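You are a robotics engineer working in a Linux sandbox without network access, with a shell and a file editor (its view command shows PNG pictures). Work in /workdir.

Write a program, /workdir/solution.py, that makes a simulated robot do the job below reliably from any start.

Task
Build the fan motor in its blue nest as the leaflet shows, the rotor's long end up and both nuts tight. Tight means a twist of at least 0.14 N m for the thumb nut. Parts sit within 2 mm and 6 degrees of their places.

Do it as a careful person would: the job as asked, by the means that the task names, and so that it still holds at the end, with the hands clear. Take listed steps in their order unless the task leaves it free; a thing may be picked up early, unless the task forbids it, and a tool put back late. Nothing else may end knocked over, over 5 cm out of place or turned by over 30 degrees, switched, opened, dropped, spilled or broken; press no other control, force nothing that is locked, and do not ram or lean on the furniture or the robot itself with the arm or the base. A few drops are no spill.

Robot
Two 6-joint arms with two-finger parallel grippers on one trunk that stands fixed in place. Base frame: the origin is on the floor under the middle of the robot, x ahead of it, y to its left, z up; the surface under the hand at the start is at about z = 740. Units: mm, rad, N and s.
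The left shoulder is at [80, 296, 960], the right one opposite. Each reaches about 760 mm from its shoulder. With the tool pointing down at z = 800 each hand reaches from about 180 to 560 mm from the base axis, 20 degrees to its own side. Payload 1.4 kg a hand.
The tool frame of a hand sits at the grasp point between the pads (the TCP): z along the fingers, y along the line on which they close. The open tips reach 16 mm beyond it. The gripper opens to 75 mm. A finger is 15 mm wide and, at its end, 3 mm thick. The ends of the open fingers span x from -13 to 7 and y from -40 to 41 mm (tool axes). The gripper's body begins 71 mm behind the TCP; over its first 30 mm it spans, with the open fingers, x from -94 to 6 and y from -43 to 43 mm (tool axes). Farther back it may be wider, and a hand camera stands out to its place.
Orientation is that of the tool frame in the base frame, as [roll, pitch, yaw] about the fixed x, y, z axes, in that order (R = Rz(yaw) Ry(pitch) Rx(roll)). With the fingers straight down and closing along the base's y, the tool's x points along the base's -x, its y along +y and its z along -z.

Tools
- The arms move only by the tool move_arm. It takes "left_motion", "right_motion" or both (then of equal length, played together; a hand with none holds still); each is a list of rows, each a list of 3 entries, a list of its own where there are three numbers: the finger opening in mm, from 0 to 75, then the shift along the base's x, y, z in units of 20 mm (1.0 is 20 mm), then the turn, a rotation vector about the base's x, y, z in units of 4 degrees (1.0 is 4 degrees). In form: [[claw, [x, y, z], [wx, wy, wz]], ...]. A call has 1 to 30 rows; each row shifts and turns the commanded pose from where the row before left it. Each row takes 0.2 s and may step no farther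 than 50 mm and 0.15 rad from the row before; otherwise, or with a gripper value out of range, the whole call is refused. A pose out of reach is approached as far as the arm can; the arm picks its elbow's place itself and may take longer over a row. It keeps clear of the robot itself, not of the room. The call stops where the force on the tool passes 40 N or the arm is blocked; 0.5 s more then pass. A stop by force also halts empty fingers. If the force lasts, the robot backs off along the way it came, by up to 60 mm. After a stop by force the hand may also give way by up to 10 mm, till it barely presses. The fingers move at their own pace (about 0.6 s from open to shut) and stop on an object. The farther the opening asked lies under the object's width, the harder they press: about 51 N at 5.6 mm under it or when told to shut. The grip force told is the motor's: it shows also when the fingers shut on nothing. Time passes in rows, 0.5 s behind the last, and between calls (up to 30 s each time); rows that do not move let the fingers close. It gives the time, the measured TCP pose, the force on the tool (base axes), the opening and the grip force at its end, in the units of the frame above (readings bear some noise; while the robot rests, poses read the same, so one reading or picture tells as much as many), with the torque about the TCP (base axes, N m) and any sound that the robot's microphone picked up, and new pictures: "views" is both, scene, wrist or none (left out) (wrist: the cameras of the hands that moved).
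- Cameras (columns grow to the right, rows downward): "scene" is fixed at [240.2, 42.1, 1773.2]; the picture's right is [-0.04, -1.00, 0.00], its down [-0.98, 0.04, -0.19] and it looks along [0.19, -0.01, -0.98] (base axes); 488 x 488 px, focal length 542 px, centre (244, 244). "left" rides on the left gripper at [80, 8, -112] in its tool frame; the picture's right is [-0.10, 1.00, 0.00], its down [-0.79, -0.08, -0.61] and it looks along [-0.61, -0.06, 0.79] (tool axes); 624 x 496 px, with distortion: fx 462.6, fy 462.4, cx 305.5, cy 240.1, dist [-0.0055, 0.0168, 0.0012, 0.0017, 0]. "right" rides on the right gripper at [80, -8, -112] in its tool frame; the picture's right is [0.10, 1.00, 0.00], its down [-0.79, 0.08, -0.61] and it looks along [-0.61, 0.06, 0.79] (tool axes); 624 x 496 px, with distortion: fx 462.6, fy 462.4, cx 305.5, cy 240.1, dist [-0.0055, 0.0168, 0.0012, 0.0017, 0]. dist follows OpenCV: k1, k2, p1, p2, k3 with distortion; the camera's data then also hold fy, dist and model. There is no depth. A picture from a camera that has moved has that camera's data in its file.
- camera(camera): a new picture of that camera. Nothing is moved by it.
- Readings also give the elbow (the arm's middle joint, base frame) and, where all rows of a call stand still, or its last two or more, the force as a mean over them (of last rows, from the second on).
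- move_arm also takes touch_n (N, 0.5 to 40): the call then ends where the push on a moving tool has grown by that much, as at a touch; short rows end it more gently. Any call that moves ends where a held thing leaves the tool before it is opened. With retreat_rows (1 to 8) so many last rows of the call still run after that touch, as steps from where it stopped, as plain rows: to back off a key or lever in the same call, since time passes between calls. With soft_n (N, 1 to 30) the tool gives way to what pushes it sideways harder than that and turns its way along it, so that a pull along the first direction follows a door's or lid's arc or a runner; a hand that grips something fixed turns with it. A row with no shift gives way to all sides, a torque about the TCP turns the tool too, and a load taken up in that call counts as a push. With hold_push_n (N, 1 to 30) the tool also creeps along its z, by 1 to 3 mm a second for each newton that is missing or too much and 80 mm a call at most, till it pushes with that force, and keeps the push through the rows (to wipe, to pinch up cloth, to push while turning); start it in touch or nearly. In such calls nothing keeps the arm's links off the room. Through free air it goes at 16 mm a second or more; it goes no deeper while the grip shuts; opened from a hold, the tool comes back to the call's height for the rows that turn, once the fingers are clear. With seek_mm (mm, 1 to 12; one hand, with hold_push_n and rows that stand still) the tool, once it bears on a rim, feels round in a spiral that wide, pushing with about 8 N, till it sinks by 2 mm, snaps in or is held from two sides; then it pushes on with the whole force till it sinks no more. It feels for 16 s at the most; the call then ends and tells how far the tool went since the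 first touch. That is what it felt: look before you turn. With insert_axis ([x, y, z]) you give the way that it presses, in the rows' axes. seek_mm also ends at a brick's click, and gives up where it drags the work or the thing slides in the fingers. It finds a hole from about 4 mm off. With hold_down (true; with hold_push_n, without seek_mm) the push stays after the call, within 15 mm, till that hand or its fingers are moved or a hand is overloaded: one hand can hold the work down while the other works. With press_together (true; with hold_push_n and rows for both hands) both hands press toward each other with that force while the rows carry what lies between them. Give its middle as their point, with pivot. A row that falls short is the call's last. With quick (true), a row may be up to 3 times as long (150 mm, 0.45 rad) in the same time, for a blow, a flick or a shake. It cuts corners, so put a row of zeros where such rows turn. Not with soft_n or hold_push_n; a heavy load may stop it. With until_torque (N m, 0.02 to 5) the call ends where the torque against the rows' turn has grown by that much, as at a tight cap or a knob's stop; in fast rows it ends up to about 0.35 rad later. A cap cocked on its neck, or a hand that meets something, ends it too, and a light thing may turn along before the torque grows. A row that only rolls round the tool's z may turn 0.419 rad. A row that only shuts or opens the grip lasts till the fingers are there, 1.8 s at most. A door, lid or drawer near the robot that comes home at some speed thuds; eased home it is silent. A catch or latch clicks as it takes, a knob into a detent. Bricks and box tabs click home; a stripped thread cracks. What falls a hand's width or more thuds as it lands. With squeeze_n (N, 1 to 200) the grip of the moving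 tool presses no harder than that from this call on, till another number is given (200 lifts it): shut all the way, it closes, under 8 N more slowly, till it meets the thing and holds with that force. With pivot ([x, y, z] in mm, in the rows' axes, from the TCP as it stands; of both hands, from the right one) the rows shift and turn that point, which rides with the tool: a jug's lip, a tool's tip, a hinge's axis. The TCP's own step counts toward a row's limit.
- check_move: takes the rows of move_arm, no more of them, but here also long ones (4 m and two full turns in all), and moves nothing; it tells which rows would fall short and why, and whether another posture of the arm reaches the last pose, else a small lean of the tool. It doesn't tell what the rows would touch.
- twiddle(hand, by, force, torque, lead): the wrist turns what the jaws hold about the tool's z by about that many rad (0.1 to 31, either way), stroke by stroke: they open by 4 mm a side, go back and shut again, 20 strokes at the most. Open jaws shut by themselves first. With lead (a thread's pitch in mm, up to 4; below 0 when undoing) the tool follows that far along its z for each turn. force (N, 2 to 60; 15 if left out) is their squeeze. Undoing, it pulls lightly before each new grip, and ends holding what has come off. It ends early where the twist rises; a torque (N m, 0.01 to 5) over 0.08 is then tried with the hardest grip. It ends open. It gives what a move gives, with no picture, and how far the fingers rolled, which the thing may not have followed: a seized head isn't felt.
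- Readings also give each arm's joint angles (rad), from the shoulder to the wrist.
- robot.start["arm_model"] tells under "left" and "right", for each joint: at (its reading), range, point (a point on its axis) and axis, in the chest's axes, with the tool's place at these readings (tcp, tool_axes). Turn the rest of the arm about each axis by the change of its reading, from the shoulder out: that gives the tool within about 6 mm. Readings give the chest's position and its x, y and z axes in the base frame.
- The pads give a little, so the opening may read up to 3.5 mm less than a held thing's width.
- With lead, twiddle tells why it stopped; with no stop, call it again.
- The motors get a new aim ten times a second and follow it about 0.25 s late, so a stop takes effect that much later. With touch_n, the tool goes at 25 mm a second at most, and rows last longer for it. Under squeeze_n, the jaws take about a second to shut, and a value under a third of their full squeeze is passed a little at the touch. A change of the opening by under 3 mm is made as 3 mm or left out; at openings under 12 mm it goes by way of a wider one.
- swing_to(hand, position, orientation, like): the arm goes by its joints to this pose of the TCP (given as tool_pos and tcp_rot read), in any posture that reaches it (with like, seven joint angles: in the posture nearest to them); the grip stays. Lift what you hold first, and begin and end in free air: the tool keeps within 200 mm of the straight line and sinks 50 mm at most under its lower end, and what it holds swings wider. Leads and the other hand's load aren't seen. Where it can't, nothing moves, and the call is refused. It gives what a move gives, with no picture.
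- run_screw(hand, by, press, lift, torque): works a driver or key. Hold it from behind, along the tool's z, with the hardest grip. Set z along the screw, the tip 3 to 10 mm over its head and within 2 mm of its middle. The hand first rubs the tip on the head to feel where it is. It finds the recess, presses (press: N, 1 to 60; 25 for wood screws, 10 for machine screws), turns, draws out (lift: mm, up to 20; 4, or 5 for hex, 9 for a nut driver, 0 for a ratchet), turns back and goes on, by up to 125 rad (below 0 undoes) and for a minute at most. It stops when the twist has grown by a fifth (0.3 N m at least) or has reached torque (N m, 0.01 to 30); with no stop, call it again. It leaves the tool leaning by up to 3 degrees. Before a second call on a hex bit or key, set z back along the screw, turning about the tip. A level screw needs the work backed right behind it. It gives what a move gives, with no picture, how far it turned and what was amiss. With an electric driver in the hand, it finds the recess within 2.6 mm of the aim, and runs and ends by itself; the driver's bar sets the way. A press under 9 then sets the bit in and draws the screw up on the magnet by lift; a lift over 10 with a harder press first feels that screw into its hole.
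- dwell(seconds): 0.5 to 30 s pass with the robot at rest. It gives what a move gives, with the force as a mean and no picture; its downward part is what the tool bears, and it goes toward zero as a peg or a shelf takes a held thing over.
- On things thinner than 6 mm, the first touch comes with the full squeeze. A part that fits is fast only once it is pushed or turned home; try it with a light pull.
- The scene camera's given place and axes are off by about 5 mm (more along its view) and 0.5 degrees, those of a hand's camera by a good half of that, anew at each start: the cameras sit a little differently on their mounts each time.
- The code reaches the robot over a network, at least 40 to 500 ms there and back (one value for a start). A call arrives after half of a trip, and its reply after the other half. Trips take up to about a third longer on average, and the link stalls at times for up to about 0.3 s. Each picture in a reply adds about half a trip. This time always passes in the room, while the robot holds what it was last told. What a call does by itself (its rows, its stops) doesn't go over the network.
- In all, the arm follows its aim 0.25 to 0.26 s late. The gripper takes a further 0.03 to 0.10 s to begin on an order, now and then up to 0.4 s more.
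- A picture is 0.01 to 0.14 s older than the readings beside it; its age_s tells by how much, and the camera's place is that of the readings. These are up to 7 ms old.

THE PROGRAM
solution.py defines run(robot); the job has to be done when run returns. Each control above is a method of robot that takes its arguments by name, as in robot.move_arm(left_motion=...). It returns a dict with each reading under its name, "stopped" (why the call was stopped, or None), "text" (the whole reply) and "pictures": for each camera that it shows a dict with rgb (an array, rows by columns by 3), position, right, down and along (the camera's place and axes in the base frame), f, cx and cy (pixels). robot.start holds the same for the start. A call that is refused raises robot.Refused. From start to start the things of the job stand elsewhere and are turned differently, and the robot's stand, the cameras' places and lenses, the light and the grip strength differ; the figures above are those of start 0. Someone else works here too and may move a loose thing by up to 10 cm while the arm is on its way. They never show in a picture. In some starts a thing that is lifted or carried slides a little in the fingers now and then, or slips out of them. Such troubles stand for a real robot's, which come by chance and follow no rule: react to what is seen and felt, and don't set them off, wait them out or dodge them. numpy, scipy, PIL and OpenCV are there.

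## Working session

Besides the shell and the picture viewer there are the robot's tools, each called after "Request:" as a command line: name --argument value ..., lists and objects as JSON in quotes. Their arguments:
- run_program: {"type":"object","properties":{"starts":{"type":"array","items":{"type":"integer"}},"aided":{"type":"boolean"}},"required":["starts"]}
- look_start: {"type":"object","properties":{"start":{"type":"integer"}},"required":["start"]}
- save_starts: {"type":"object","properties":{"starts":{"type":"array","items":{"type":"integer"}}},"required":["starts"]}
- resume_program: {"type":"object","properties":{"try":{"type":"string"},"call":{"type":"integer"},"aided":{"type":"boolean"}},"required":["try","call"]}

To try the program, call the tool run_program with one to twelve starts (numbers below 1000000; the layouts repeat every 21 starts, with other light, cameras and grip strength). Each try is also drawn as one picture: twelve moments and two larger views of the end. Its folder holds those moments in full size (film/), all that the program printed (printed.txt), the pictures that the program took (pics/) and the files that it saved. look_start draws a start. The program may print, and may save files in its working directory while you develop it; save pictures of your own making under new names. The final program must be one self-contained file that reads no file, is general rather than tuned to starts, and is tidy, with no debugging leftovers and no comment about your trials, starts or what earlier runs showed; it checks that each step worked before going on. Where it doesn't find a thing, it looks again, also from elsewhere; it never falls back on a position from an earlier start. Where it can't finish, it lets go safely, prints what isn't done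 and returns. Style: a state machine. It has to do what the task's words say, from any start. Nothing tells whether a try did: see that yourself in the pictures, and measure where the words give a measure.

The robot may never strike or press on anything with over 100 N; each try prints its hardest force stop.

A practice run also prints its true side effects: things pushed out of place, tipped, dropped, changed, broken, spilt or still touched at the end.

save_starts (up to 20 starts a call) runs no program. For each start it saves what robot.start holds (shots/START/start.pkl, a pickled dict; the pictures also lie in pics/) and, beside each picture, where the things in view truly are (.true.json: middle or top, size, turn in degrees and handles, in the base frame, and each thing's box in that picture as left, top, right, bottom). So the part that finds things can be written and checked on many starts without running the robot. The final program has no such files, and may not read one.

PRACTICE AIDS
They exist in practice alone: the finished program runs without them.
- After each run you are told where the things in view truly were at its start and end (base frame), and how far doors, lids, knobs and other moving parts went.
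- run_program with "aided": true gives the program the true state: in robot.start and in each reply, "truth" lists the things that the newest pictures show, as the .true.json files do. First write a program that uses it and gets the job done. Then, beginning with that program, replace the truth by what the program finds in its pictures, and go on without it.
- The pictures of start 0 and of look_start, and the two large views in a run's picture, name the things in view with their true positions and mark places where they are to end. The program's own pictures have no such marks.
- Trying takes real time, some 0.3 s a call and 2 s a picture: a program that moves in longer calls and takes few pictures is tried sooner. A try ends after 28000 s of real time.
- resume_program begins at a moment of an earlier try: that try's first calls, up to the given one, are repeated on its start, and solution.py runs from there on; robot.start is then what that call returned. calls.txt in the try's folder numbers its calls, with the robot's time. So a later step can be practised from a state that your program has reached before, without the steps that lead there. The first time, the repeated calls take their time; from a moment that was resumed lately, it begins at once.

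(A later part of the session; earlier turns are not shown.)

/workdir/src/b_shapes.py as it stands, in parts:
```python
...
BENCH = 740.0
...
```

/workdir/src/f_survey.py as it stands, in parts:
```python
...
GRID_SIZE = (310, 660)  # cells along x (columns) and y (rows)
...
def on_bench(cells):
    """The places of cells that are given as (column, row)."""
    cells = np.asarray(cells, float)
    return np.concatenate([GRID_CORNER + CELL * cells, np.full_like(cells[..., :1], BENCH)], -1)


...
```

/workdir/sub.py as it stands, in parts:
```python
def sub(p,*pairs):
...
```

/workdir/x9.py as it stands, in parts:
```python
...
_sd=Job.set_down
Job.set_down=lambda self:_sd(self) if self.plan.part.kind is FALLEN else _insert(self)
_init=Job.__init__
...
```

```bash
cd /workdir && sed -n 170,329p src/b_shapes.py && cat src/g_site.py
```

```text
def bracket_shape():
    shape = Shape([*rounded_slab(28.7, (16.2, 19.8)), Prism(11.5, (19, 23.3), bore=5.3), Prism(14, (13, 17))])
    shape.outline(29.15, 20.0, corner=6.3)
    shape.outline(29.15, 16.05, outward=(0.3, -1), corner=6.3)
    for centre in CORNERS:
        shape.solids.append(Prism(5.2, (0, 16.2), centre))
        shape.circle(2.85, 20.0, DARKER, centre, (-1, 0), pitch=1.5)
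        shape.flank(5.5, (1, 15), centre=centre)
        shape.circle(5.5, 0, centre=centre, outward=(0.3, -1))
    shape.circle(11.9, 23.55)
    shape.circle(11.9, 20.1, outward=(0.3, -1))
    shape.circle(5.05, 23.55, DARKER, outward=(-1, 0))
    return shape


def nut_shape():
    shape = Shape([Prism(8.5, (4.0, 11.5), bore=3), Prism(5.2, (0, 4.0))])
    shape.circle(8.99, 12, FROM_BRASS, pitch=1.2)
    shape.circle(8.99, 3.85, outward=(0.3, -1), pitch=1.2)
    shape.flank(8.85, (4.5, 11), pitch=1)
    shape.circle(2.76, 11.87, DARKER, outward=(-1, 0), pitch=1)
    shape.circle(5.5, 0, outward=(0.3, -1), pitch=1.2)
    return shape


NEST = nest_shape()
REAR = rear_shape()


class Kind:
    """A kind of part.

    Finding it: seen from above at the height `face`, each of its `signs` (colour, inner radius, outer
    radius, share) is a ring of which at least that share has the colour.
    Holding it: the fingers' lowest corners lie `hold` above its foot and `behind` short of its axis;
    they open to `release` to let it go.
    A part that is not round can be taken only at headings that lie `facets` apart.
    """

    is_stray = False
    lie = np.eye(4)
    tilts = TILTS

    def __init__(self, name, shape, height, radius, face, signs, width, release, hold, behind, weight, facets=0.0):
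        self.name = name
        self.shape = shape
        self.height = height
        self.radius = radius
        self.face = face
        self.signs = signs
        self.width = width
        self.release = release
        self.hold = hold
        self.behind = behind
        self.weight = weight
        self.facets = facets
        self.square = facets == 90 * DEG
        self.claw = min(75.0, width + 20.0, 2.5 * width)
        self.bounds = Shape([Prism(radius, (0, face + 1)), Prism(width / 2, (0, height))])

    def grasp(self, foot, heading, tilt):
        return fingers_at(foot + self.hold * UP - self.behind * level(heading), heading, tilt)

    def is_held(self, opening):
        return -4.5 < opening - self.width < 3

    def turns(self, foot):
        yaws = range(0, 90, 6) if self.square else range(0, 360, 4) if self.facets else [0]
        return [upright(foot, yaw * DEG) for yaw in yaws]

    def underside(self):
        return np.array([[0, 0, 0], *(self.radius * level(angle) for angle in np.arange(0, 6, 0.5))])


class Low(Kind):
    """A part that well tilted fingers reach with a corner only, which then has to lie abreast of its axis."""

    def grasp(self, foot, heading, tilt):
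        return super().grasp(foot + np.interp(tilt / DEG, [18, 50], [0, 2.5]) * level(heading), heading, tilt)


class Stray(Kind):
    """A part that has fallen and does not stand upright: it lies at the pose `lie` over its foot."""

    is_stray = True

    def __init__(self, name, shape, lie, tilts=TILTS, **measures):
        super().__init__(name, Laid(shape, lie), **measures)
        self.lie = lie
        self.tilts = tilts


BEARING = Low("bearing", bearing_shape(), height=7, radius=11, face=7,
              signs=[("red", 5.5, 9.5, 0.25), ("mat", 16, 22, 0.55)],
              width=22, release=36, hold=2.5, behind=2, weight=0.1)
STATOR = Kind("stator", stator_shape(), height=36, radius=39, face=35,
              signs=[("copper", 19, 26, 0.3), ("dark", 0, 13, 0.3)],
              width=58, release=74, hold=11, behind=6, weight=3.0, facets=90 * DEG)
ROTOR = Kind("rotor", rotor_shape(), height=93, radius=17.5, face=40,
             signs=[("grey", 6, 16, 0.6), ("dark", 17, 26, 0.03), ("mat", 22, 30, 0.3)],
             width=8, release=24, hold=58, behind=4, weight=1.7)
BRACKET = Kind("front bracket", bracket_shape(), height=24, radius=39, face=20,
               signs=[("alloy", 13, 27, 0.6), ("dark", 0, 5, 0.15), ("mat", 44, 52, 0.35)],
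               width=58, release=74, hold=8, behind=5, weight=0.5, facets=90 * DEG)
NUT = Low("thumb nut", nut_shape(), height=12, radius=9, face=12,
          signs=[("brass", 3.5, 8.5, 0.55), ("mat", 15, 21, 0.5)],
          width=18, release=24, hold=3.2, behind=2, weight=0.2)

# The rotor on its side is raised by its long end. Where that is hard to get at, it is first moved by its body.
FALLEN = Stray("fallen rotor", fallen_shape(), tipped([-30, 0, 17.5], 90 * DEG), height=35, radius=20, face=20,
               signs=[("grey", 0, 14, 0.4), ("mat", 26, 34, 0.55)],
               width=35, release=51, hold=10, behind=2, weight=1.7, facets=180 * DEG)
CROSSWISE = Stray("fallen rotor", fallen_shape(), upright([0, 0, 0], 90 * DEG) @ FALLEN.lie, height=35, radius=20,
                  face=20, signs=[], width=20, release=36, hold=26, behind=0, weight=1.7, facets=180 * DEG)
LONG_END = Stray("fallen rotor", fallen_shape(), tipped([-85, 0, 17.5], 90 * DEG), height=22, radius=17.5,
                 face=20, signs=[], width=8, release=24, hold=9, behind=3, weight=1.7, facets=180 * DEG)

# The bracket on its back is righted in two quarter turns, for which the fingers have to begin well tilted.
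OVERTURNED = Stray("overturned bracket", bracket_shape(), tipped([0, 0, 23.55], 180 * DEG), TILTS[-3:], height=24,
                   radius=39, face=8, signs=[("alloy", 13, 27, 0.5), ("mat", 44, 52, 0.35)],
                   width=58, release=74, hold=4, behind=21, weight=0.5, facets=90 * DEG)
ON_EDGE = Stray("tipped bracket", bracket_shape(), tipped([18, 0, 29], -90 * DEG), TILTS[-3:], height=58,
                radius=39, face=29, signs=[("alloy", 0, 14, 0.35), ("mat", 48, 56, 0.45)],
                width=58, release=74, hold=26, behind=0, weight=0.5, facets=360 * DEG)
QUARTER_TURNS = {OVERTURNED: ON_EDGE, ON_EDGE: BRACKET}

KINDS = (STATOR, BRACKET, ROTOR, BEARING, NUT)
STRAYS = {ROTOR: [FALLEN], BRACKET: [OVERTURNED, ON_EDGE]}


class Step:
    """One step of the leaflet. Heights are those of the part's foot over the nest's.

    The part has to be in line at each of its `gates`, and has passed one when it is `through` below it.
    From the last gate on it may need a push of up to `force`. The fingers take it down to `rest`, and it
    ends at `seat`. Fingertips `span` apart can press on its face.
    """

    def __init__(self, name, kind, gates, seat, force, span=0.0, rest=None, through=2.2, centre=(0.0, 0.0)):
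        self.name = name
        self.kind = kind
        self.gates = gates
        self.seat = seat
        self.force = force
        self.span = span
        self.rest = seat if rest is None else rest
        self.through = through
        self.centre = centre


LOWER_BEARING = Step("lower bearing", BEARING, [17.9], seat=14.0, force=0, span=12, rest=16.9)
STEPS = (LOWER_BEARING,
         Step("stator", STATOR, [70.5], seat=22.0, force=8, span=42),
         Step("rotor", ROTOR, [37.6, 30.0, 21.0], seat=10.0, force=30, span=18, through=3.5),
         Step("upper bearing", BEARING, [102.5], seat=58.7, force=32, span=12, through=4.0),
         Step("front bracket", BRACKET, [87.0, 78.5], seat=50.2, force=12, span=30),
         Step("first nut", NUT, [78.3], seat=70.0, force=3, rest=74.6, through=1.6, centre=STUDS[0]),
         Step("second nut", NUT, [78.3], seat=70.0, force=3, rest=74.6, through=1.6, centre=STUDS[1]))


# ---------------------------------------------------------------------------------------------
# The workplace: what stands where, and which grasps and ways are free
# ---------------------------------------------------------------------------------------------

MAT_REACH = 540.0  # the mat is taken to be free this far to either side of the nest
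TRUNK = 152.0  # the robot keeps its hands this far ahead of its middle
OVER_ALL = 115.0  # higher than any part
HOVER = 16.0  # a part comes straight down from this far over the stack
STACK_PLAY = uncertainty([1.0, 1.0, 0.2], [0.25, 0.25, 1.5])  # of the motor in its nest
HANDY = 440.0  # a hand works best this far from its shoulder
ASIDE = 75 * DEG  # a hand that is swung this far can tilt well both ways
NUT_CLAW = 30.0
CHART_ERROR = 4.0
RELAY_COST = 12.0


class Plan:
    """How a part is to be moved: the hand's tilt and headings, and the `heir` that is to take it over."""

    def __init__(self, cost, hand, part, tilt, take, give=None, heir=None):
        self.cost = cost
        self.hand = hand
        self.part = part
        self.tilt = tilt
        self.take = take
        self.give = give
        self.heir = heir


Strokes = collections.namedtuple("Strokes", "hand tilt headings")


def tilt_cost(tilt):
    return 0.5 * abs(tilt / DEG - 18) + 1.5 * max(0.0, tilt / DEG - 34)


def crowding(gap):
    return 1.2 * max(0.0, 4.5 - gap) ** 2 if gap > -7 else np.inf


def pressing(top, heading, tilt):
    """The tool's pose at which the fingertips bear on either side of `top`."""
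    return fingers_at(top, heading, tilt) @ pose([1.5, 0, 0])


def turning(foot, heading, tilt):
    """The tool's pose for turning a nut, with its rim well within the pads."""
    return fingers_at(foot + 3.5 * UP - 4 * level(heading), heading, tilt)


class Site:
    """The nest, the stack that is built in it, and the chart of the bench round it."""

    def __init__(self, hands, nest):
        self.hands = hands
        self.nest = self.home = self.stack = nest
        self.built = REAR
        self.chart = None
        self.mishaps = []  # the hands and poses at which the present step went wrong

    def bodies(self, stout=False):
        """The nest and the stack; `stout` allows for a stud or the shaft that is right before the lens."""
        rods = [Prism(solid.half[0] + 3, np.add(solid.z, 3), solid.centre)
                for solid in self.built.solids if stout and solid.half[0] < 4]
        return [(NEST, self.nest), (self.built, self.stack)] + [(Shape(rods), self.stack)] * stout

    def other(self, hand):
        return self.hands[hand is self.hands[0]]

    def seat(self, step, height):
        return self.stack @ pose([*step.centre, height])

    def top(self):
        return max(solid.z[1] for solid in self.built.solids)

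    # ----- looking

    def attend(self, hand):
        hand.attend(self.stack, STACK_PLAY)

    def observe(self, hand, cover=(), kept=0.94, needed=True):
        """Corrects the hand's pose, that of the stack and that of the load from one picture."""
        view = hand.view()
        if hand.load:
            hand.load.check(view, self.bodies())
            cover = [*cover, (hand.load.kind.shape, hand.load.place)]
        hand.loosen(self.home, STACK_PLAY, kept)
        hand.track(view, NEST, self.nest, [*cover, (self.built, hand.subject)], 0.78)
        if not hand.track(view, self.built, None, [*cover, (NEST, self.nest)], 0.62) and needed:
            raise Trouble("the motor does not show as expected")
        self.stack = hand.subject
        return view

    # ----- room

    def clearance(self, points, but=None):
        """How far the points keep from all things `but` the charted part by which they are placed."""
        gap = self.chart.clearance(points, but) - CHART_ERROR if self.chart else np.inf
        near = points[np.linalg.norm(points - self.nest[:3, 3] - 50 * UP, axis=1) < 120]
        if len(near):
            to_nest = min(shape.distance(apply(inverse(place), near)) for shape, place in self.bodies())
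            gap = min(gap, to_nest - CHART_ERROR * (but is not None))
        return gap

    def gaps(self, tool, claw, but=None):
        """How far the gripper keeps from things at large, and from the studs and the shaft."""
        rods = self.built.rods()
        local = apply(inverse(tool) @ self.stack, rods[:, :3])
        return (self.clearance(apply(tool, gripper_points(claw)), but),
                min((solid.distance(local) - rods[:, 3]).min() for solid in gripper_shape(claw, 1, 0).solids))

    def strain(self, hand, target, bend=0.7):
        """The cost of a pose: the arm should be well bent, over the mat, clear of the robot and untroubled."""
        joints = hand.reach(target, bend)
        if joints is None:
            return np.inf
        own, other = hand.spheres(joints), self.other(hand).spheres(self.other(hand).joints)
        apart = np.linalg.norm(own[:, None, :3] - other[:, :3], axis=2) - own[:, 3:] - other[:, 3]
        x, y, _, radius = own[-len(HAND_BALLS) - 2:].T
        if apart.min() < 0 or (x - radius).min() < TRUNK or np.abs(y - self.nest[1, 3]).max() > MAT_REACH:
            return np.inf
        alike = [difference(target, place) for tried, place in self.mishaps if tried is hand]
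        return (50 * max(0.0, 1.2 - joints[2]) ** 2
                + sum(10 * math.exp(-16 * step[3:] @ step[3:]) for step in alike if math.hypot(*step[:2]) < 25))

    def route(self, hand, target):
        """Readings for a way up, across and down to `target`, no higher than is needed."""
        points, end = gripper_points(hand.opening)[::3], hand.nearest(target)
        if hand.load:
            points = np.vstack([points, apply(hand.load.held, hand.load.kind.underside())])
        for height in (40, 65, 90, 125, 150, 180):
            ends = [hand.nearest(shifted(place, UP * max(0, BENCH + height - apply(place, points)[:, 2].min())))
                    for place in (hand.place, target)]
            swept = np.vstack([apply(hand.model(joints)[0], points) for joints in np.linspace(*ends, 24)])
            lowest = swept[:, 2].min() - BENCH
            if lowest > OVER_ALL or hand.load and lowest > 25 and self.clearance(swept) > 13:
                break
        return [*ends, end]

    # ----- plans

    def best_heading(self, hand, kind, place, tilt, rise, crowd):
        """The cheapest heading at which to hold a part that is at `place`, as (cost, heading)."""
        foot = place[:3, 3]
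        bearing, best = hand.bearing_of(foot)[0], (np.inf, None)
        if hand.reach(kind.grasp(foot, bearing, tilt)) is None:
            return best
        pitch = kind.facets or 7.5 * DEG
        for swing in sorted(wrap(yaw_of(place) - bearing, pitch) + np.arange(-9, 10) * pitch, key=abs):
            cost, grasp = 0.15 * abs(swing) / DEG, kind.grasp(foot, bearing + swing, tilt)
            if cost >= best[0] or abs(swing) > max(66 * DEG, 0.55 * pitch):
                break
            cost += crowd(grasp)
            if cost < best[0]:
                cost += self.strain(hand, grasp)
            if cost < best[0] and self.strain(hand, shifted(grasp, rise * UP), 0.62) < np.inf:
                best = cost, bearing + swing
        return best

    def taking(self, hand, part, tilt):
        def crowd(grasp):
            under_camera = apply(grasp, CAMERA_BODY[:3])[2] - CAMERA_BODY[3] - BENCH
            return sum(map(crowding, [under_camera - 2, *self.gaps(grasp, part.kind.claw, part.charted)]))

        cost, heading = self.best_heading(hand, part.kind, part.place, tilt, 30, crowd)
        return cost + 3 * RELAY_COST * (part.kind in (FALLEN, CROSSWISE)), heading

    def giving(self, hand, step, tilt):
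        kind = step.kind

        def crowd(grasp):
            gaps = [self.gaps(grasp, claw) for claw in (kind.width - 1, kind.release)]
            if kind is not NUT:
                top = self.seat(step, step.seat + kind.face)[:3, 3]
                gaps.append((np.inf, self.gaps(pressing(top, heading_of(grasp), tilt), step.span)[1] + 1.5))
            return sum(map(crowding, np.min(gaps, axis=0)))

        return self.best_heading(hand, kind, self.seat(step, step.rest), tilt, self.top() + HOVER - step.rest, crowd)

    def plan(self, step, parts, may_relay):
        """The cheapest way to bring one of the parts to its seat; it may have to be set down elsewhere first."""
        ways = [(hand, tilt, tilt_cost(tilt), *self.giving(hand, step, tilt)) for hand in self.hands for tilt in TILTS]
        takes = {(hand, tilt, part): self.taking(hand, part, tilt)
                 for hand in self.hands for part in parts for tilt in part.kind.tilts}
        plans = [Plan(base + giving + takes[hand, tilt, part][0], hand, part, tilt, takes[hand, tilt, part][1], give)
                 for hand, tilt, base, giving, give in ways for part in parts if part.kind is step.kind]
        heir, _, base, giving, _ = min(ways, key=lambda way: way[2] + way[3])
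        (hand, tilt, part), (taking, take) = min(takes.items(), key=lambda item: tilt_cost(item[0][1]) + item[1][0])
        relayed = tilt_cost(tilt) / 2 + taking + base + giving + RELAY_COST * (2 if step.kind is ROTOR else 1)
        if all(may_relay and relayed < plan.cost for plan in plans) and self.free_spot(hand, heir, part, tilt):
            plans.append(Plan(relayed, hand, part, tilt, take, heir=heir))
        return min((plan for plan in plans if plan.cost < np.inf), key=lambda plan: plan.cost, default=None)

    def free_spot(self, hand, heir, part, tilt):
        """A heading and a bare place on the mat where one hand can leave a part for the next."""
        radius = 55 if part.kind in (FALLEN, CROSSWISE) else part.kind.radius
        tilts = (tilt, ON_EDGE.tilts[-1]) if part.kind is ON_EDGE else (tilt,)
        bare = cv2.distanceTransform(self.chart.bare.astype(np.uint8), cv2.DIST_L2, 3) * CELL
        spots = on_bench(list(itertools.product(range(50, 200, 10), range(10, GRID_SIZE[1], 10))))
        spots = spots[bare[tuple(cells_of(spots).T[::-1])] > radius + 25]
        spots = [spot for spot in spots if hand.bearing_of(spot)[1] < HANDY + 4 * max(-18, tilt / DEG)]
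        spots.sort(key=lambda spot: sum(abs(arm.bearing_of(spot)[1] - HANDY) for arm in (hand, heir))
                   + 0.15 * np.linalg.norm(spot - part.foot))

        def is_free(grasp):
            return (self.clearance(apply(grasp, WRIST[None])) > 85
                    and min(self.gaps(grasp, part.kind.claw, part.charted)) > 8 and self.strain(hand, grasp) < np.inf)

        for spot, swing in itertools.product(spots[:120], [0] if tilt > -25 * DEG else [ASIDE, -ASIDE]):
            heading = hand.bearing_of(spot)[0] + swing
            if (self.clearance(spot[None]) > radius + 35
                    and all(is_free(part.kind.grasp(spot, heading, lean)) for lean in tilts)):
                return heading, spot
        return None

    def strokes(self, step):
        """The hand, its tilt and the headings, first to last, for turning a nut on its stud."""
        foot, best = self.seat(step, step.seat)[:3, 3], (np.inf, None)
        for hand, tilt in itertools.product(self.hands, TILTS):
            headings = hand.bearing_of(foot)[0] + np.arange(66, -67, -6) * DEG
            strains = {}
            for heading in headings:
                grasp = turning(foot, heading, tilt)
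                roomy = min(*self.gaps(grasp, NUT.width), *self.gaps(grasp, NUT_CLAW)) > 3
                strains[heading] = self.strain(hand, grasp) if roomy else np.inf
            for is_free, run in itertools.groupby(headings, key=lambda heading: strains[heading] < np.inf):
                run = list(run)
                cost = tilt_cost(tilt) + 500 / len(run) + np.mean([strains[heading] for heading in run])
                if is_free and len(run) > 6 and cost < best[0]:
                    best = cost, Strokes(hand, tilt, run)
        return best[1]
```

Request:
run_program --starts '[126,127,129,131,132,136]' --aided true

```text
start 126: the program ran to its end; ended at 603 s after 179 calls; force stops 0; side effects: none; picture: runs/081_start126/film.png
truly, at the start (base frame, mm): ball bearing middle [375.0, 290.0, 743.0], turned 59.0 degrees; ball bearing middle [471.0, 242.0, 743.0], turned 153.0 degrees; wound stator middle [564.0, 305.0, 758.0], turned -24.0 degrees; rotor middle [667.0, 159.0, 786.0], turned -28.0 degrees; front motor bracket middle [454.0, -231.0, 752.0], turned 71.0 degrees; thumb nut middle [640.0, 85.0, 746.0], turned -143.0 degrees; thumb nut middle [513.0, -36.0, 746.0], turned 20.0 degrees; rear motor bracket middle [535.0, 90.0, 783.0], turned -90.0 degrees
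truly, at the end (base frame, mm): ball bearing middle [375.0, 290.0, 743.0], turned 59.0 degrees; ball bearing middle [471.0, 242.0, 743.0], turned 153.0 degrees; wound stator middle [564.0, 305.0, 758.0], turned -24.0 degrees; rotor middle [667.0, 159.0, 786.0], turned -28.0 degrees; front motor bracket middle [310.0, -35.0, 752.0], turned 120.0 degrees; thumb nut middle [640.0, 85.0, 746.0], turned -143.0 degrees; thumb nut middle [513.0, -36.0, 746.0], turned 20.0 degrees; rear motor bracket middle [535.0, 90.0, 783.0], turned -90.0 degrees
overturned righted at call 170

start 127: the program ran to its end; ended at 571 s after 180 calls; force stops 0; side effects: none; picture: runs/081_start127/film.png
truly, at the start (base frame, mm): ball bearing middle [447.0, 117.0, 743.0], turned 10.0 degrees; ball bearing middle [554.0, 414.0, 743.0], turned 34.0 degrees; wound stator middle [650.0, 172.0, 758.0], turned -180.0 degrees; rotor middle [419.0, 237.0, 786.0], turned -60.0 degrees; front motor bracket middle [553.0, -96.0, 752.0], turned 109.0 degrees; thumb nut middle [331.0, 111.0, 746.0], turned -154.0 degrees; thumb nut middle [543.0, -180.0, 746.0], turned -48.0 degrees; rear motor bracket middle [535.0, 190.0, 783.0], turned -90.0 degrees
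truly, at the end (base frame, mm): ball bearing middle [447.0, 117.0, 743.0], turned 10.0 degrees; ball bearing middle [554.0, 414.0, 743.0], turned 34.0 degrees; wound stator middle [650.0, 172.0, 758.0], turned -180.0 degrees; rotor middle [419.0, 237.0, 786.0], turned -60.0 degrees; front motor bracket middle [320.0, -41.0, 752.0], turned 119.0 degrees; thumb nut middle [543.0, -180.0, 746.0], turned -48.0 degrees; rear motor bracket middle [535.0, 190.0, 783.0], turned -90.0 degrees
overturned righted at call 171

start 129: the program ran to its end; ended at 930 s after 342 calls; force stops 0; side effects: none; picture: runs/081_start129/film.png
truly, at the start (base frame, mm): ball bearing middle [472.0, 294.0, 743.0], turned -137.0 degrees; ball bearing middle [496.0, -4.0, 743.0], turned 70.0 degrees; wound stator middle [631.0, 168.0, 758.0], turned -161.0 degrees; rotor middle [515.0, -62.0, 786.0], turned -133.0 degrees; front motor bracket middle [390.0, -64.0, 752.0], turned 76.0 degrees; thumb nut middle [582.0, 289.0, 746.0], turned -27.0 degrees; thumb nut middle [424.0, 184.0, 746.0], turned -149.0 degrees; rear motor bracket middle [535.0, 140.0, 783.0], turned -90.0 degrees
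truly, at the end (base frame, mm): ball bearing middle [472.0, 294.0, 743.0], turned -137.0 degrees; ball bearing middle [496.0, -4.0, 743.0], turned 70.0 degrees; wound stator middle [631.0, 168.0, 758.0], turned -161.0 degrees; rotor middle [515.0, -62.0, 786.0], turned -133.0 degrees; front motor bracket middle [297.0, 46.0, 752.0], turned -153.0 degrees; thumb nut middle [582.0, 289.0, 746.0], turned -27.0 degrees; thumb nut middle [424.0, 184.0, 746.0], turned -149.0 degrees; rear motor bracket middle [535.0, 140.0, 783.0], turned -90.0 degrees
overturned <<242 the overturned bracket is no longer where it was>> <<331 the front bracket does not come to stand within re>> Not done: front bracket, lower bearing, stator, rotor, upper bearing, first nut, second nut. Last trouble: the front bracket does not come to stand within reach.
<<339 the front bracket does not come to stand within re>>

start 131: the program ran to its end; ended at 644 s after 210 calls; force stops 0; side effects: none; picture: runs/081_start131/film.png
truly, at the start (base frame, mm): ball bearing middle [431.0, -84.0, 743.0], turned 134.0 degrees; ball bearing middle [648.0, 218.0, 743.0], turned 31.0 degrees; wound stator middle [393.0, 3.0, 758.0], turned -178.0 degrees; rotor middle [619.0, 61.0, 786.0], turned 45.0 degrees; front motor bracket middle [424.0, -304.0, 752.0], turned -109.0 degrees; thumb nut middle [655.0, -30.0, 746.0], turned -157.0 degrees; thumb nut middle [518.0, -383.0, 746.0], turned 24.0 degrees; rear motor bracket middle [535.0, -10.0, 783.0], turned -90.0 degrees
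truly, at the end (base frame, mm): ball bearing middle [431.0, -84.0, 743.0], turned 134.0 degrees; ball bearing middle [648.0, 218.0, 743.0], turned 31.0 degrees; wound stator middle [393.0, 3.0, 758.0], turned -178.0 degrees; rotor middle [619.0, 61.0, 786.0], turned 45.0 degrees; front motor bracket middle [385.0, 150.0, 752.0], turned -38.0 degrees; thumb nut middle [655.0, -30.0, 746.0], turned -157.0 degrees; thumb nut middle [518.0, -383.0, 746.0], turned 24.0 degrees; rear motor bracket middle [535.0, -10.0, 783.0], turned -90.0 degrees; motor leaflet middle [816.0, 29.0, 873.0], turned -92.0 degrees
overturned <<102 the overturned bracket is no longer where it was>> righted at call 201

start 132: the program ran to its end; ended at 584 s after 181 calls; force stops 0; side effects: none; picture: runs/081_start132/film.png
truly, at the start (base frame, mm): ball bearing middle [424.0, -34.0, 743.0], turned -44.0 degrees; ball bearing middle [519.0, 102.0, 743.0], turned 67.0 degrees; wound stator middle [565.0, 215.0, 758.0], turned -113.0 degrees; rotor middle [461.0, 23.0, 786.0], turned -98.0 degrees; front motor bracket middle [548.0, -287.0, 752.0], turned -144.0 degrees; thumb nut middle [431.0, 91.0, 746.0], turned -148.0 degrees; thumb nut middle [600.0, 130.0, 746.0], turned 106.0 degrees; rear motor bracket middle [585.0, -10.0, 783.0], turned -90.0 degrees
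truly, at the end (base frame, mm): ball bearing middle [424.0, -34.0, 743.0], turned -44.0 degrees; ball bearing middle [519.0, 102.0, 743.0], turned 67.0 degrees; wound stator middle [565.0, 215.0, 758.0], turned -113.0 degrees; rotor middle [461.0, 23.0, 786.0], turned -98.0 degrees; front motor bracket middle [412.0, 229.0, 752.0], turned -113.0 degrees; thumb nut middle [431.0, 91.0, 746.0], turned -148.0 degrees; thumb nut middle [600.0, 130.0, 746.0], turned 106.0 degrees; rear motor bracket middle [585.0, -10.0, 783.0], turned -90.0 degrees
overturned righted at call 172

start 136: the program ran to its end; ended at 627 s after 187 calls; force stops 0; side effects: none; picture: runs/081_start136/film.png
truly, at the start (base frame, mm): ball bearing middle [447.0, 14.0, 743.0], turned -66.0 degrees; ball bearing middle [522.0, 347.0, 743.0], turned 114.0 degrees; wound stator middle [660.0, 298.0, 758.0], turned 90.0 degrees; rotor middle [377.0, 37.0, 786.0], turned -85.0 degrees; front motor bracket middle [386.0, 133.0, 752.0], turned 27.0 degrees; thumb nut middle [391.0, 314.0, 746.0], turned 116.0 degrees; thumb nut middle [504.0, -53.0, 746.0], turned 100.0 degrees; rear motor bracket middle [535.0, 190.0, 783.0], turned -90.0 degrees
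truly, at the end (base frame, mm): ball bearing middle [447.0, 14.0, 743.0], turned -66.0 degrees; ball bearing middle [522.0, 347.0, 743.0], turned 114.0 degrees; wound stator middle [660.0, 298.0, 758.0], turned 90.0 degrees; rotor middle [377.0, 37.0, 786.0], turned -85.0 degrees; front motor bracket middle [333.0, 533.0, 769.0], turned 23.0 degrees; thumb nut middle [391.0, 314.0, 746.0], turned 116.0 degrees; thumb nut middle [504.0, -53.0, 746.0], turned 100.0 degrees; rear motor bracket middle [535.0, 190.0, 783.0], turned -90.0 degrees
overturned <<137 no front bracket is to be seen on the bench>> <<160 no front bracket is to be seen on the bench>> Not done: front bracket, lower bearing, stator, rotor, upper bearing, first nut, second nut. Last trouble: no front bracket is to be seen on the bench.
<<184 no front bracket is to be seen on the bench>>
```

```bash
cd /workdir && cat t17.py; python t17.py bracket 081_start129 | cut -c1-200 | head -90; python t17.py bracket 081_start136 | cut -c1-200 | tail -22
```

```text
import sys,glob,re
for f in sorted(sum((glob.glob(f'/workdir/runs/{a}*/log.txt') for a in sys.argv[2:]),[])):
    out=f.split('/')[-2][-3:]+':';call=0
    for l in open(f):
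        m=re.match(r'== (\w+) .* call (\d+)',l)
        if m: call=m[2]
        if l.startswith('  chart'):
            import numpy as np
            out+='\n  @%s '%call+' '.join(p[0][:4]+str([float(x) if x%1 else int(x) for x in p[1:]]).replace(' ','') for p in eval(l[8:]) if sys.argv[1] in p[0])
        m=re.match(r'  plan (\w)\w+ (\S+) \[.*?\] \[\s*(\S+)\s+(\S+).*\] \S+ (\d+)',l)
        if m: out+=f' {m[1]} c{float(m[2]):.0f} t{m[3]} h{float(m[4]):.0f} w{m[5]}';first=1
        m=re.search(r'see (\S+)',l)
        if m and first: out+=' see'+m[1];first=0
        m=re.search(r'stood \[(.*)\]',l)
        if m: out+=' stood'+str([round(float(x)) for x in m[1].split()[2:5]]).replace(' ','')
        if l.startswith('TROUBLE'): out+=' <<'+l[8:45].strip()+'>>'
        if re.search(r'\{ \d+ ',l) and not re.search(r'taken|hardest at \d+ N \}',l): out+='{'+l.split('{')[1][:60].strip()+'}'
    print(out)
129:
  @14 fron[392,-66] l c5 t50. h-13 w58 see0.9 stood[0,0,0]
  @39 fron[394,21] l c0 t50. h-39 w58 see0.89 stood[0,0,0]
  @64 fron[336,-38] l c0 t50. h-51 w58 see0.89 stood[0,0,0]
  @88 fron[420,39] l c0 t50. h-36 w58 see0.89 stood[0,0,0]
  @112 fron[361,-20] l c0 t50. h-47 w58 see0.9 stood[0,0,0]
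  @136 fron[420,59] l c0 t50. h-34 w58 see0.89 stood[0,0,0]
  @160 fron[356,-20] r c0 t50. h43 w58 see0.91 stood[1,0,0]
  @183 tipp[381,-121,-76,0.43] r c11 t50. h104 w58 see0.9 stood[12,0,0]
  @220 over[321,-39,30,0.59] l c32 t46. h-60 w58 see0.17 <<PICK the overturned bracket is no lon>>
  @245 over[323,-119,30,0.55] l c32 t46. h-60 w58 see0.94 stood[1,1,0]
  @285 tipp[358,100,-109,0.35] l c42 t46. h-109 w58 see0.87 stood[4,0,0]
  @325 fron[302,39] <<SURVEY the front bracket does not com>>
  @334 fron[301,40] <<SURVEY the front bracket does not com>>
136:
  @14 fron[387,125] r c4 t50. h27 w58 see0.88 stood[3,0,0]
  @38 tipp[379,-119,135,0.4] l c1 t50. h-45 w58 see0.94 stood[13,0,0]
  @76 over[400,439,6,0.57] l c32 t46. h6 w58 see0.95 stood[2,0,0]
  @116  <<SURVEY no front bracket is to be seen>>
  @140  <<SURVEY no front bracket is to be seen>>
  @163  <<SURVEY no front bracket is to be seen>>
```

```bash
cd /workdir && cat src/f_survey.py; cat st.py; cat pp.py
```

```text
# ---------------------------------------------------------------------------------------------
# Finding things on the bench by their colours
# ---------------------------------------------------------------------------------------------

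CELL = 2.0
GRID_CORNER = np.array([200.0, -640.0])
GRID_SIZE = (310, 660)  # cells along x (columns) and y (rows)


def ramp(values, low, high):
    return np.clip((values - low) / (high - low), 0, 1).astype(np.float32)


def tints(view):
    """For each colour of note, how much each pixel has it; all are judged against the green mat."""
    logs = np.log(view.rgb + 10)
    red, blue, light = logs[..., 0] - logs[..., 1], logs[..., 2] - logs[..., 1], logs.mean(2)
    green = (red < -0.25) & (blue < 0.1)
    if green.sum() < 200:
        raise Trouble("the mat is not in view")
    red, blue, light = (channel - np.median(channel[green]) for channel in (red, blue, light))
    warm = ramp(red, 0.2, 0.36)
    return {"mat": (1 - warm) * ramp(np.abs(blue), 0.34, 0.2),
            "blue": ramp(blue - 0.4 * red, 0.3, 0.42),
            "grey": warm * ramp(red, 0.85, 0.7) * ramp(blue, -0.1, 0.0) * ramp(light, -0.45, -0.2),
            "alloy": warm * ramp(red, 0.85, 0.7) * ramp(blue, 0.11, 0.16) * ramp(light, -0.45, -0.2),
            "brass": warm * ramp(red, 1.05, 0.9) * ramp(blue, 0.05, -0.1),
            "copper": ramp(red, 0.7, 0.9) * ramp(blue, 0.05, -0.15),
            "red": ramp(red, 0.58, 0.72) * ramp(blue, -0.15, 0.0),
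            "dark": ramp(light, -0.25, -0.5)}


def from_above(view, image, height):
    """The image laid out on the grid, right for what lies `height` above the bench."""
    cells = np.array([[CELL, 0, GRID_CORNER[0]], [0, CELL, GRID_CORNER[1]], [0, 0, BENCH + height], [0, 0, 1]])
    lens = np.array([[view.focal[0], 0, view.centre[0]], [0, view.focal[1], view.centre[1]], [0, 0, 1]])
    mapping = lens @ (inverse(view.camera) @ cells)[:3]
    flat = cv2.warpPerspective(image, mapping, GRID_SIZE, flags=cv2.INTER_LINEAR | cv2.WARP_INVERSE_MAP)
    columns, rows = np.meshgrid(*map(np.arange, GRID_SIZE), sparse=True)
    return flat * (mapping[2, 0] * columns + mapping[2, 1] * rows + mapping[2, 2] > 0)


def on_bench(cells):
    """The places of cells that are given as (column, row)."""
    cells = np.asarray(cells, float)
    return np.concatenate([GRID_CORNER + CELL * cells, np.full_like(cells[..., :1], BENCH)], -1)


def cells_of(points):
    return np.rint((points[:, :2] - GRID_CORNER) / CELL).astype(np.int32)


def blue_patch(view):
    """The rough pose of the nest, up to quarter turns, or None if it does not show whole."""
    blue = (from_above(view, tints(view)["blue"], 12) > 0.5).astype(np.uint8)
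    blue = cv2.morphologyEx(cv2.morphologyEx(blue, cv2.MORPH_OPEN, np.ones((2, 2))), cv2.MORPH_CLOSE, np.ones((9, 9)))
    outlines = cv2.findContours(blue, cv2.RETR_EXTERNAL, cv2.CHAIN_APPROX_NONE)[0]
    if not outlines:
        return None
    middle, size, angle = cv2.minAreaRect(max(outlines, key=lambda line: cv2.contourArea(cv2.convexHull(line))))
    whole = 68 < min(size) * CELL and 95 < max(size) * CELL < 190
    return upright(on_bench(middle), angle * DEG) if whole else None


def clear_of_robot(view, body, spheres):
    """1 for the pixels that show neither this gripper nor the other arm."""
    clear = np.ones(view.rgb.shape[:2], np.uint8)
    shape, place = body
    for solid in shape.solids:
        corners = view.project(apply(place, solid.corners))
        cv2.fillConvexPoly(clear, cv2.convexHull(np.clip(corners, -5000, 5000).astype(np.int32)), 0)
    for *centre, radius in spheres:
        depth = apply(inverse(view.camera), centre)[2]
        if depth > radius:
            cv2.circle(clear, tuple(map(int, view.project(centre))), int(view.focal[0] * radius / depth), 0, -1)
    return cv2.erode(clear, np.ones((9, 9))).astype(np.float32)


def ring_mean(image, inner, outer):
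    steps = np.arange(-int(outer / CELL), int(outer / CELL) + 1) * CELL
    radius = np.hypot(*np.meshgrid(steps, steps))
    ring = ((radius >= inner) & (radius <= outer)).astype(np.float32)
    return cv2.filter2D(image, -1, ring / ring.sum(), borderType=cv2.BORDER_CONSTANT)


def likely_places(view, colours, clear, kind):
    """The places on the bench at which the picture has all the signs of a kind, the best first."""
    seen = from_above(view, clear, kind.face)
    score, valid = 0, True
    for colour, inner, outer, share in kind.signs:
        shown = ring_mean(seen, inner, outer)
        mean = ring_mean(from_above(view, colours[colour] * clear, kind.face), inner, outer) / (shown + 1e-3)
        valid = valid & (mean > share) & (shown > (0.45 if colour == "mat" else 0.75))
        score = score + mean * (0.4 if colour == "mat" else 1)
    score, places = (score * valid).astype(np.float32), []
    while score.max() > 0 and len(places) < 5:
        cell = cv2.minMaxLoc(score)[3]
        places.append(on_bench(cell))
        cv2.circle(score, cell, int(1.5 * kind.radius / CELL), 0, -1)
    return places


class Part:
    """A part on the bench; `merit` tells how well it was seen."""

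    def __init__(self, kind, place, merit, charted=None):
        self.kind = kind
        self.place = place
        self.merit = merit
        self.charted = charted or self

    @property
    def foot(self):
        return self.place[:3, 3]

    def grips(self):
        """The part once for each way in which it can be taken."""
        kinds = (LONG_END, FALLEN, CROSSWISE) if self.kind is FALLEN else (self.kind,)
        return [Part(kind, self.place @ self.kind.lie @ inverse(kind.lie), self.merit, self) for kind in kinds]

    def excludes(self, other):
        too_near = np.linalg.norm(other.foot - self.foot) < 0.7 * (self.kind.radius + other.kind.radius) + 4
        return too_near or self.kind.is_stray and other.kind.is_stray


class Chart:
    """What a round of pictures showed of the bench: the parts, and where else the mat is not bare."""

    CLUTTER_HEIGHT = 22.0
    SPINDLES = Shape([Prism(13, (0, 112)), *(Prism(10, (0, 92), centre) for centre in STUDS)])

    def __init__(self, nest, fixed):
        self.nest = nest
        self.fixed = fixed
        self.parts = []
        self.sights = []
        self.bare = np.zeros(GRID_SIZE[::-1], bool)
        self.room = np.full(GRID_SIZE[::-1], 1000.0)

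    def of_kind(self, *kinds):
        return [part for part in self.parts if part.kind in kinds]

    def add(self, view, kinds, body, spheres):
        colours, clear = tints(view), clear_of_robot(view, body, spheres)
        seen = from_above(view, clear, 0) > 0.9
        self.bare |= seen & (from_above(view, colours["mat"], 0) > 0.5)
        self.sights.append((view.eye, seen))
        for kind in kinds:
            for foot in likely_places(view, colours, clear, kind):
                taken = [part.foot for part in self.parts if part.kind.square and part.kind.radius > kind.radius]
                on_stack = hidden(foot[None] + kind.face * UP, view.eye, [(self.SPINDLES, self.nest)])[0]
                if not on_stack and all(np.linalg.norm(foot - other) > 40 for other in [self.nest[:3, 3], *taken]):
                    self.confirm(view, kind, foot, [body, *self.fixed])
        self.map_clutter()

    def confirm(self, view, kind, foot, others):
        start = view.search(kind.shape, kind.turns(foot), 10 if kind.is_stray else 4, others)[0]
        start[:3, 3] = view.on_level(view.project(start[:3, 3]), BENCH)
        fit = view.fit(kind.shape, start, uncertainty([4, 4, 0.1], [0.1, 0.1, 4 if kind.facets else 0.1]), others)
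        if not fit.good(0.68, 50):
            return
        part = Part(kind, fit.place, fit.agreement - np.linalg.norm(foot - view.eye) / 1000)
        rivals = [other for other in self.parts if part.excludes(other)]
        if all(other.merit < part.merit for other in rivals):
            self.parts = [other for other in self.parts if other not in rivals] + [part]

    def map_clutter(self):
        """Finds what covers the mat without being a known thing, and each cell's distance from it."""
        posts = [(self.nest[:3, 3], 72, 18), (self.nest[:3, 3], 42, 103),
                 *((part.foot, part.kind.radius, part.kind.height) for part in self.parts)]
        ring = np.array([level(angle) for angle in np.arange(0, 2 * math.pi, 0.4)])
        clutter = np.zeros_like(self.bare)
        for eye, seen in self.sights:
            shown = seen.astype(np.uint8)
            for foot, radius, height in posts:
                rim = foot + (radius + 7) * ring
                cast = eye + (rim + height * UP - eye) * (eye[2] - BENCH) / (eye[2] - BENCH - height)
                cv2.fillConvexPoly(shown, cv2.convexHull(cells_of(np.vstack([rim, cast]))), 0)
            clutter |= shown > 0
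        clutter = cv2.morphologyEx((clutter & ~self.bare).astype(np.uint8), cv2.MORPH_OPEN, np.ones((4, 4)))
        self.room = cv2.distanceTransform(1 - clutter, cv2.DIST_L2, 3).clip(0, 500) * CELL

    def clearance(self, points, but=None):
        """How far the points keep from everything on the bench outside the nest."""
        columns, rows = np.clip(cells_of(points), 0, np.array(GRID_SIZE) - 1).T
        heights = points[:, 2] - BENCH
        gap = np.maximum(self.room[rows, columns], heights - self.CLUTTER_HEIGHT).min()
        for part in self.parts:
            if part is not but:
                gap = min(gap, part.kind.bounds.distance(points - part.foot))
        return gap
from dev import *
import gzip
exec(open('/workdir/devrun.py').read().split('def enter')[0].replace('def trace','def trace_').replace('def record','def record_'))
def state(run,call,name=None):
    f=glob.glob(f'/workdir/runs/{run}*/state_{call}_{name or "*"}.pkl')[0]
    class U(pickle.Unpickler):
        def find_class(s,m,n): return globals()[n] if n in globals() and not m.startswith(('numpy','collections','builtins')) else super().find_class(m,n)
        def persistent_load(s,p):
            if p in('robot','none'): return None
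            k,v=p.split(':');return {'g':lambda:globals()[v],'s':lambda:State[v],'k':lambda:ALLK[min(9,int(v))],'t':lambda:STEPS[int(v)]}[k]()
    return upgrade(U(io.BytesIO(gzip.open(f).read())).load()[0])
def views(run,first,last,job):
    """Views (with believed camera) of the calls first..last"""
    from pp import pics
    P=[p for p in pics(run) if 'scene' not in p];R=[r for r in records(run) if r['what']=='move' and first<r['n']<=last and r['options'].get('views')];out=[]
    M=[(p,np.array(json.load(open(p[:-4]+'.json'))['position'])) for p in P]
    for r in R:
        h=job.hands[r['hand']=='right'];eye=apply(r['read'],h.mount[:3,3])
        c=[(np.linalg.norm(m-eye),p) for p,m in M if r['hand'] in p and abs(json.load(open(p[:-4]+'.json')).get('time_s',r['time'])-r['time'])<1]
        v=View(load_pic(min(c)[1]));v.camera=r['tool']@h.mount;v.body=(gripper_shape(r['opening'],h.side),r['tool']);v.file=min(c)[1];out.append(v)
    return out
import sys,glob,os
# pp.py run first last [cols scale] : tiles the pictures first+1..last in the log's count
def pics(run): return sorted([f for f in glob.glob(f'/workdir/runs/{run}*/pics/*.png') if not os.path.basename(f).startswith('000')],key=lambda f:int(os.path.basename(f).split('_')[0]))
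if __name__=='__main__':
    a=sys.argv;P=pics(a[1])[int(a[2]):int(a[3])]
    os.system(f'python /workdir/tile.py /workdir/tmp/a.png {a[4] if len(a)>4 else 3} {a[5] if len(a)>5 else 0.9} 1 '+' '.join(P))
```

```bash
cd /workdir && python - <<'E'
from sub import sub
sub('g_site.py',("        spots = on_bench(list(itertools.product(range(50, 200, 10), range(10, GRID_SIZE[1], 10))))\n",
"        spots = np.array(list(itertools.product(range(300, 600, 20), range(-400, 440, 20), [BENCH])))\n"))
E
sed -i 's/self.plan.part.kind is FALLEN/self.plan.part.kind.is_stray/' x9.py && python build.py dev x9.py && sed -n 312,345p src/z_main.py && grep -n "RAISING" src/*.py
```

```text
    def offset(self):
        """Where the load's foot is: its distance from the line of its seat, and its height."""
        foot = apply(inverse(self.site.seat(self.step, 0)), self.hand.load.place[:3, 3])
        return float(np.linalg.norm(foot[:2])), float(foot[2])

    def in_line(self, height, aside=0.0):
        return self.holding(self.site.seat(self.step, height)[:3, 3] + aside, self.site.stack)

    def look_at_stack(self):
        """High over its first gate, a long part may leave the stack out of the picture."""
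        self.site.observe(self.hand, needed=self.offset()[1] < self.step.gates[0] + 22)

    def move_load(self, *heights, aside=0.0, look=True, **options):
        hand = self.hand
        route = [hand.fine(self.in_line(height, aside), hand.load.place[:3, 3]) for height in heights]
        hand.follow(route, look=look, **options)
        if look:
            self.look_at_stack()
        trace(" ->", np.array(heights), (difference(hand.place, self.in_line(0))[3:] / DEG).round(1),  #D
              apply(inverse(self.site.seat(self.step, 0)), hand.load.place[:3, 3]).round(1), hand.push[2] or "")  #D
        return self.offset()

    def insert(self):
        hand, site, step = self.hand, self.site, self.step
        site.attend(hand)
        self.travel(self.in_line(site.top() + HOVER + 3), look=True)
        self.look_at_stack()
        trace(" hover", self.offset())  #D
        self.descend(step.gates[0] + 3)
        for gate in step.gates:
            self.drive(gate + 3, GENTLE)
            self.pass_gate(gate, step.force if gate == step.gates[-1] else GENTLE)
        self.drive(step.rest, step.force)
src/z_main.py:253:        route = [hand.nearest(shifted(hand.place, hand.subject[:3, :3] @ way)) for way in FALLEN.RAISING]
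```

```bash
cd /workdir && grep -n -B8 -A22 "RAISING" src_ctx11a/b_shapes.py; grep -n -B6 -A8 "RAISING" src_ctx11a/z_main.py; grep -n -A14 "def fallen_shape" src/b_shapes.py src_ctx11a/b_shapes.py; grep -n -A25 "class Laid" src/*.py; cat lint.py; which pylint pyflakes mypy flake8
```

```text
236-
237-    def grasp(self, foot, heading, tilt):
238-        return super().grasp(foot + np.interp(tilt / DEG, [18, 50], [0, 2.5]) * level(heading), heading, tilt)
239-
240-
241-class Fallen(Kind):
242-    """The rotor on its side; the signs are those of its body."""
243-
244:    RAISING = np.array([[0, 0, 25], [0, 0, 52], [-28, 0, 64], [-70, 0, 67]])  # the long end's way as it is tipped up
245-
246-    def turns(self, foot):
247-        return [upright(foot + 55 * level(yaw), yaw) for yaw in np.arange(0, 360, 4) * DEG]
248-
249-
250-BEARING = Low("bearing", bearing_shape(), height=7, radius=11, face=7,
251-              signs=[("red", 5.5, 9.5, 0.25), ("mat", 16, 22, 0.55)],
252-              width=22, release=36, hold=2.5, behind=2, weight=0.1)
253-STATOR = Kind("stator", stator_shape(), height=36, radius=39, face=35,
254-              signs=[("copper", 19, 26, 0.3), ("dark", 0, 13, 0.3)],
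255-              width=58, release=74, hold=11, behind=6, weight=3.0, facets=90 * DEG)
256-ROTOR = Kind("rotor", rotor_shape(), height=93, radius=17.5, face=40,
257-             signs=[("grey", 6, 16, 0.6), ("dark", 17, 26, 0.03), ("mat", 22, 30, 0.3)],
258-             width=8, release=24, hold=58, behind=4, weight=1.7)
259-BRACKET = Kind("front bracket", bracket_shape(), height=24, radius=39, face=20,
260-               signs=[("alloy", 13, 27, 0.6), ("dark", 0, 5, 0.15), ("mat", 44, 52, 0.35)],
261-               width=58, release=74, hold=8, behind=5, weight=0.5, facets=90 * DEG)
262-NUT = Kind("thumb nut", nut_shape(), height=12, radius=9, face=12,
263-           signs=[("brass", 3.5, 8.5, 0.55), ("mat", 15, 21, 0.5)],
264-           width=18, release=24, hold=4.5, behind=2, weight=0.2)
265-FALLEN = Fallen("fallen rotor", fallen_shape(), height=22, radius=17.5, face=20,
266-                signs=[("grey", 0, 14, 0.4), ("mat", 26, 34, 0.55)],
237-        return np.linalg.norm(load.held[:3, 3] - gripped)
238-
239-    def raise_rotor(self):
240-        """Tips the fallen rotor up by its long end, in a grip so light that the shaft turns in it."""
241-        hand = self.hand
242-        hand.pinch(ROTOR.width)
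243:        route = [hand.nearest(shifted(hand.place, hand.subject[:3, :3] @ way)) for way in FALLEN.RAISING]
244-        hand.follow(route, pace=4, free=False)
245-        hand.grip(0, squeeze_n=40)
246-        hanging = upright((hand.place @ Load.PADS)[:3, 3] - (ROTOR.height - 10) * UP)
247-        self.take_up(ROTOR, hanging, Load.SWUNG)
248-        return State.SET_DOWN
249-
250-    def holding(self, foot, square_to=None):
251-        """The tool's pose at which the load stands upright at `foot`, with the planned heading."""
src/b_shapes.py:165:def fallen_shape():
src/b_shapes.py-166-    """The rotor, with more weight on the long end, which tells how it lies."""
src/b_shapes.py-167-    shape = rotor_shape()
src/b_shapes.py-168-    shape.flank(3.9, (51, 91), pitch=0.8)
src/b_shapes.py-169-    return shape
src/b_shapes.py-170-
src/b_shapes.py-171-
src/b_shapes.py-172-def bracket_shape():
src/b_shapes.py-173-    shape = Shape([*rounded_slab(28.7, (16.2, 19.8)), Prism(11.5, (19, 23.3), bore=5.3), Prism(14, (13, 17))])
src/b_shapes.py-174-    shape.outline(29.15, 20.0, corner=6.3)
src/b_shapes.py-175-    shape.outline(29.15, 16.05, outward=(0.3, -1), corner=6.3)
src/b_shapes.py-176-    for centre in CORNERS:
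src/b_shapes.py-177-        shape.solids.append(Prism(5.2, (0, 16.2), centre))
src/b_shapes.py-178-        shape.circle(2.85, 20.0, DARKER, centre, (-1, 0), pitch=1.5)
src/b_shapes.py-179-        shape.flank(5.5, (1, 15), centre=centre)
--
src_ctx11a/b_shapes.py:156:def fallen_shape():
src_ctx11a/b_shapes.py-157-    """The rotor on its side. Its long end points along x, and the origin is on the bench under that end."""
src_ctx11a/b_shapes.py-158-    shape = rotor_shape()
src_ctx11a/b_shapes.py-159-    shape.flank(3.9, (51, 91), pitch=0.8)
src_ctx11a/b_shapes.py-160-    return Laid(shape, pose([-85, 0, 17.5], turn([0, 90 * DEG, 0])))
src_ctx11a/b_shapes.py-161-
src_ctx11a/b_shapes.py-162-
src_ctx11a/b_shapes.py-163-def bracket_shape():
src_ctx11a/b_shapes.py-164-    shape = Shape([*rounded_slab(28.7, (16.2, 19.8)), Prism(11.5, (19, 23.3), bore=5.3), Prism(14, (13, 17))])
src_ctx11a/b_shapes.py-165-    shape.outline(29.15, 20.0, corner=6.3)
src_ctx11a/b_shapes.py-166-    shape.outline(29.15, 16.05, outward=(0.3, -1), corner=6.3)
src_ctx11a/b_shapes.py-167-    for centre in CORNERS:
src_ctx11a/b_shapes.py-168-        shape.solids.append(Prism(5.2, (0, 16.2), centre))
src_ctx11a/b_shapes.py-169-        shape.circle(2.85, 20.0, DARKER, centre, (-1, 0), pitch=1.5)
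src_ctx11a/b_shapes.py-170-        shape.flank(5.5, (1, 15), centre=centre)
src/a_geom.py:267:class Laid(Shape):
src/a_geom.py-268-    """A shape that rests in another pose than upright."""
src/a_geom.py-269-
src/a_geom.py-270-    def __init__(self, shape, place):
src/a_geom.py-271-        super().__init__([self])
src/a_geom.py-272-        self.shape = shape
src/a_geom.py-273-        self.place = place
src/a_geom.py-274-        self.samples = self.carried(shape.samples)
src/a_geom.py-275-
src/a_geom.py-276-    def carried(self, rows):
src/a_geom.py-277-        turned = rows[:, 3:9] @ np.kron(np.eye(2), self.place[:3, :3].T)
src/a_geom.py-278-        return np.hstack([apply(self.place, rows[:, :3]), turned, rows[:, 9:]])
src/a_geom.py-279-
src/a_geom.py-280-    def edges(self, eye):
src/a_geom.py-281-        return self.carried(self.shape.edges(apply(inverse(self.place), eye)))
src/a_geom.py-282-
src/a_geom.py-283-    def hides(self, points, eye):
src/a_geom.py-284-        return hidden(points, eye, [(self.shape, self.place)])
src/a_geom.py-285-
src/a_geom.py-286-
src/a_geom.py-287-def hidden(points, eye, bodies):
src/a_geom.py-288-    """Which points lie behind one of the bodies, given as (shape, pose)."""
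src/a_geom.py-289-    points = points + 0.5 * unit(eye - points)
src/a_geom.py-290-    behind = np.zeros(len(points), bool)
src/a_geom.py-291-    for shape, place in bodies:
src/a_geom.py-292-        back = inverse(place)
import ast,re,collections
s=open('solution.py').read();t=ast.parse(s)
W=collections.Counter(re.findall(r'\w+',s))
for n in ast.walk(t):
    if isinstance(n,(ast.FunctionDef,ast.ClassDef)) and W[n.name]<2 and W[n.name.upper()]<2: print('unused',n.name)
    if isinstance(n,ast.Name) and isinstance(n.ctx,ast.Store) and W[n.id]<2: print('unused name',n.id,n.lineno)
    if isinstance(n,ast.Attribute) and isinstance(n.ctx,ast.Store) and not any(isinstance(m,ast.Attribute) and m.attr==n.attr and isinstance(m.ctx,ast.Load) for m in ast.walk(t)): print('unused attr',n.attr)
    if isinstance(n,ast.alias) and W[(n.asname or n.name)]<2: print('unused import',n.name)
    if isinstance(n,ast.FunctionDef):
        loads={m.id for m in ast.walk(n) if isinstance(m,ast.Name) and isinstance(m.ctx,ast.Load)}
        for m in ast.walk(n):
            if isinstance(m,ast.Name) and isinstance(m.ctx,ast.Store) and m.id not in loads and m.id!='_': print('unused local',n.name,m.id)
        for a in n.args.args:
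            if a.arg not in loads and a.arg!='self': print('unused arg',n.name,a.arg)
for i,l in enumerate(s.split('\n')):
    if len(l)>120: print('long',i+1,len(l),l.strip()[:60])
print(len(s.split('\n')),'lines',[w for w in('trace','record','enter','D6','truth','open') if W[w]])which: no pylint in (/usr/local/sbin:/usr/local/bin:/usr/sbin:/usr/bin:/sbin:/bin)
which: no pyflakes in (/usr/local/sbin:/usr/local/bin:/usr/sbin:/usr/bin:/sbin:/bin)
which: no mypy in (/usr/local/sbin:/usr/local/bin:/usr/sbin:/usr/bin:/sbin:/bin)
which: no flake8 in (/usr/local/sbin:/usr/local/bin:/usr/sbin:/usr/bin:/sbin:/bin)
```

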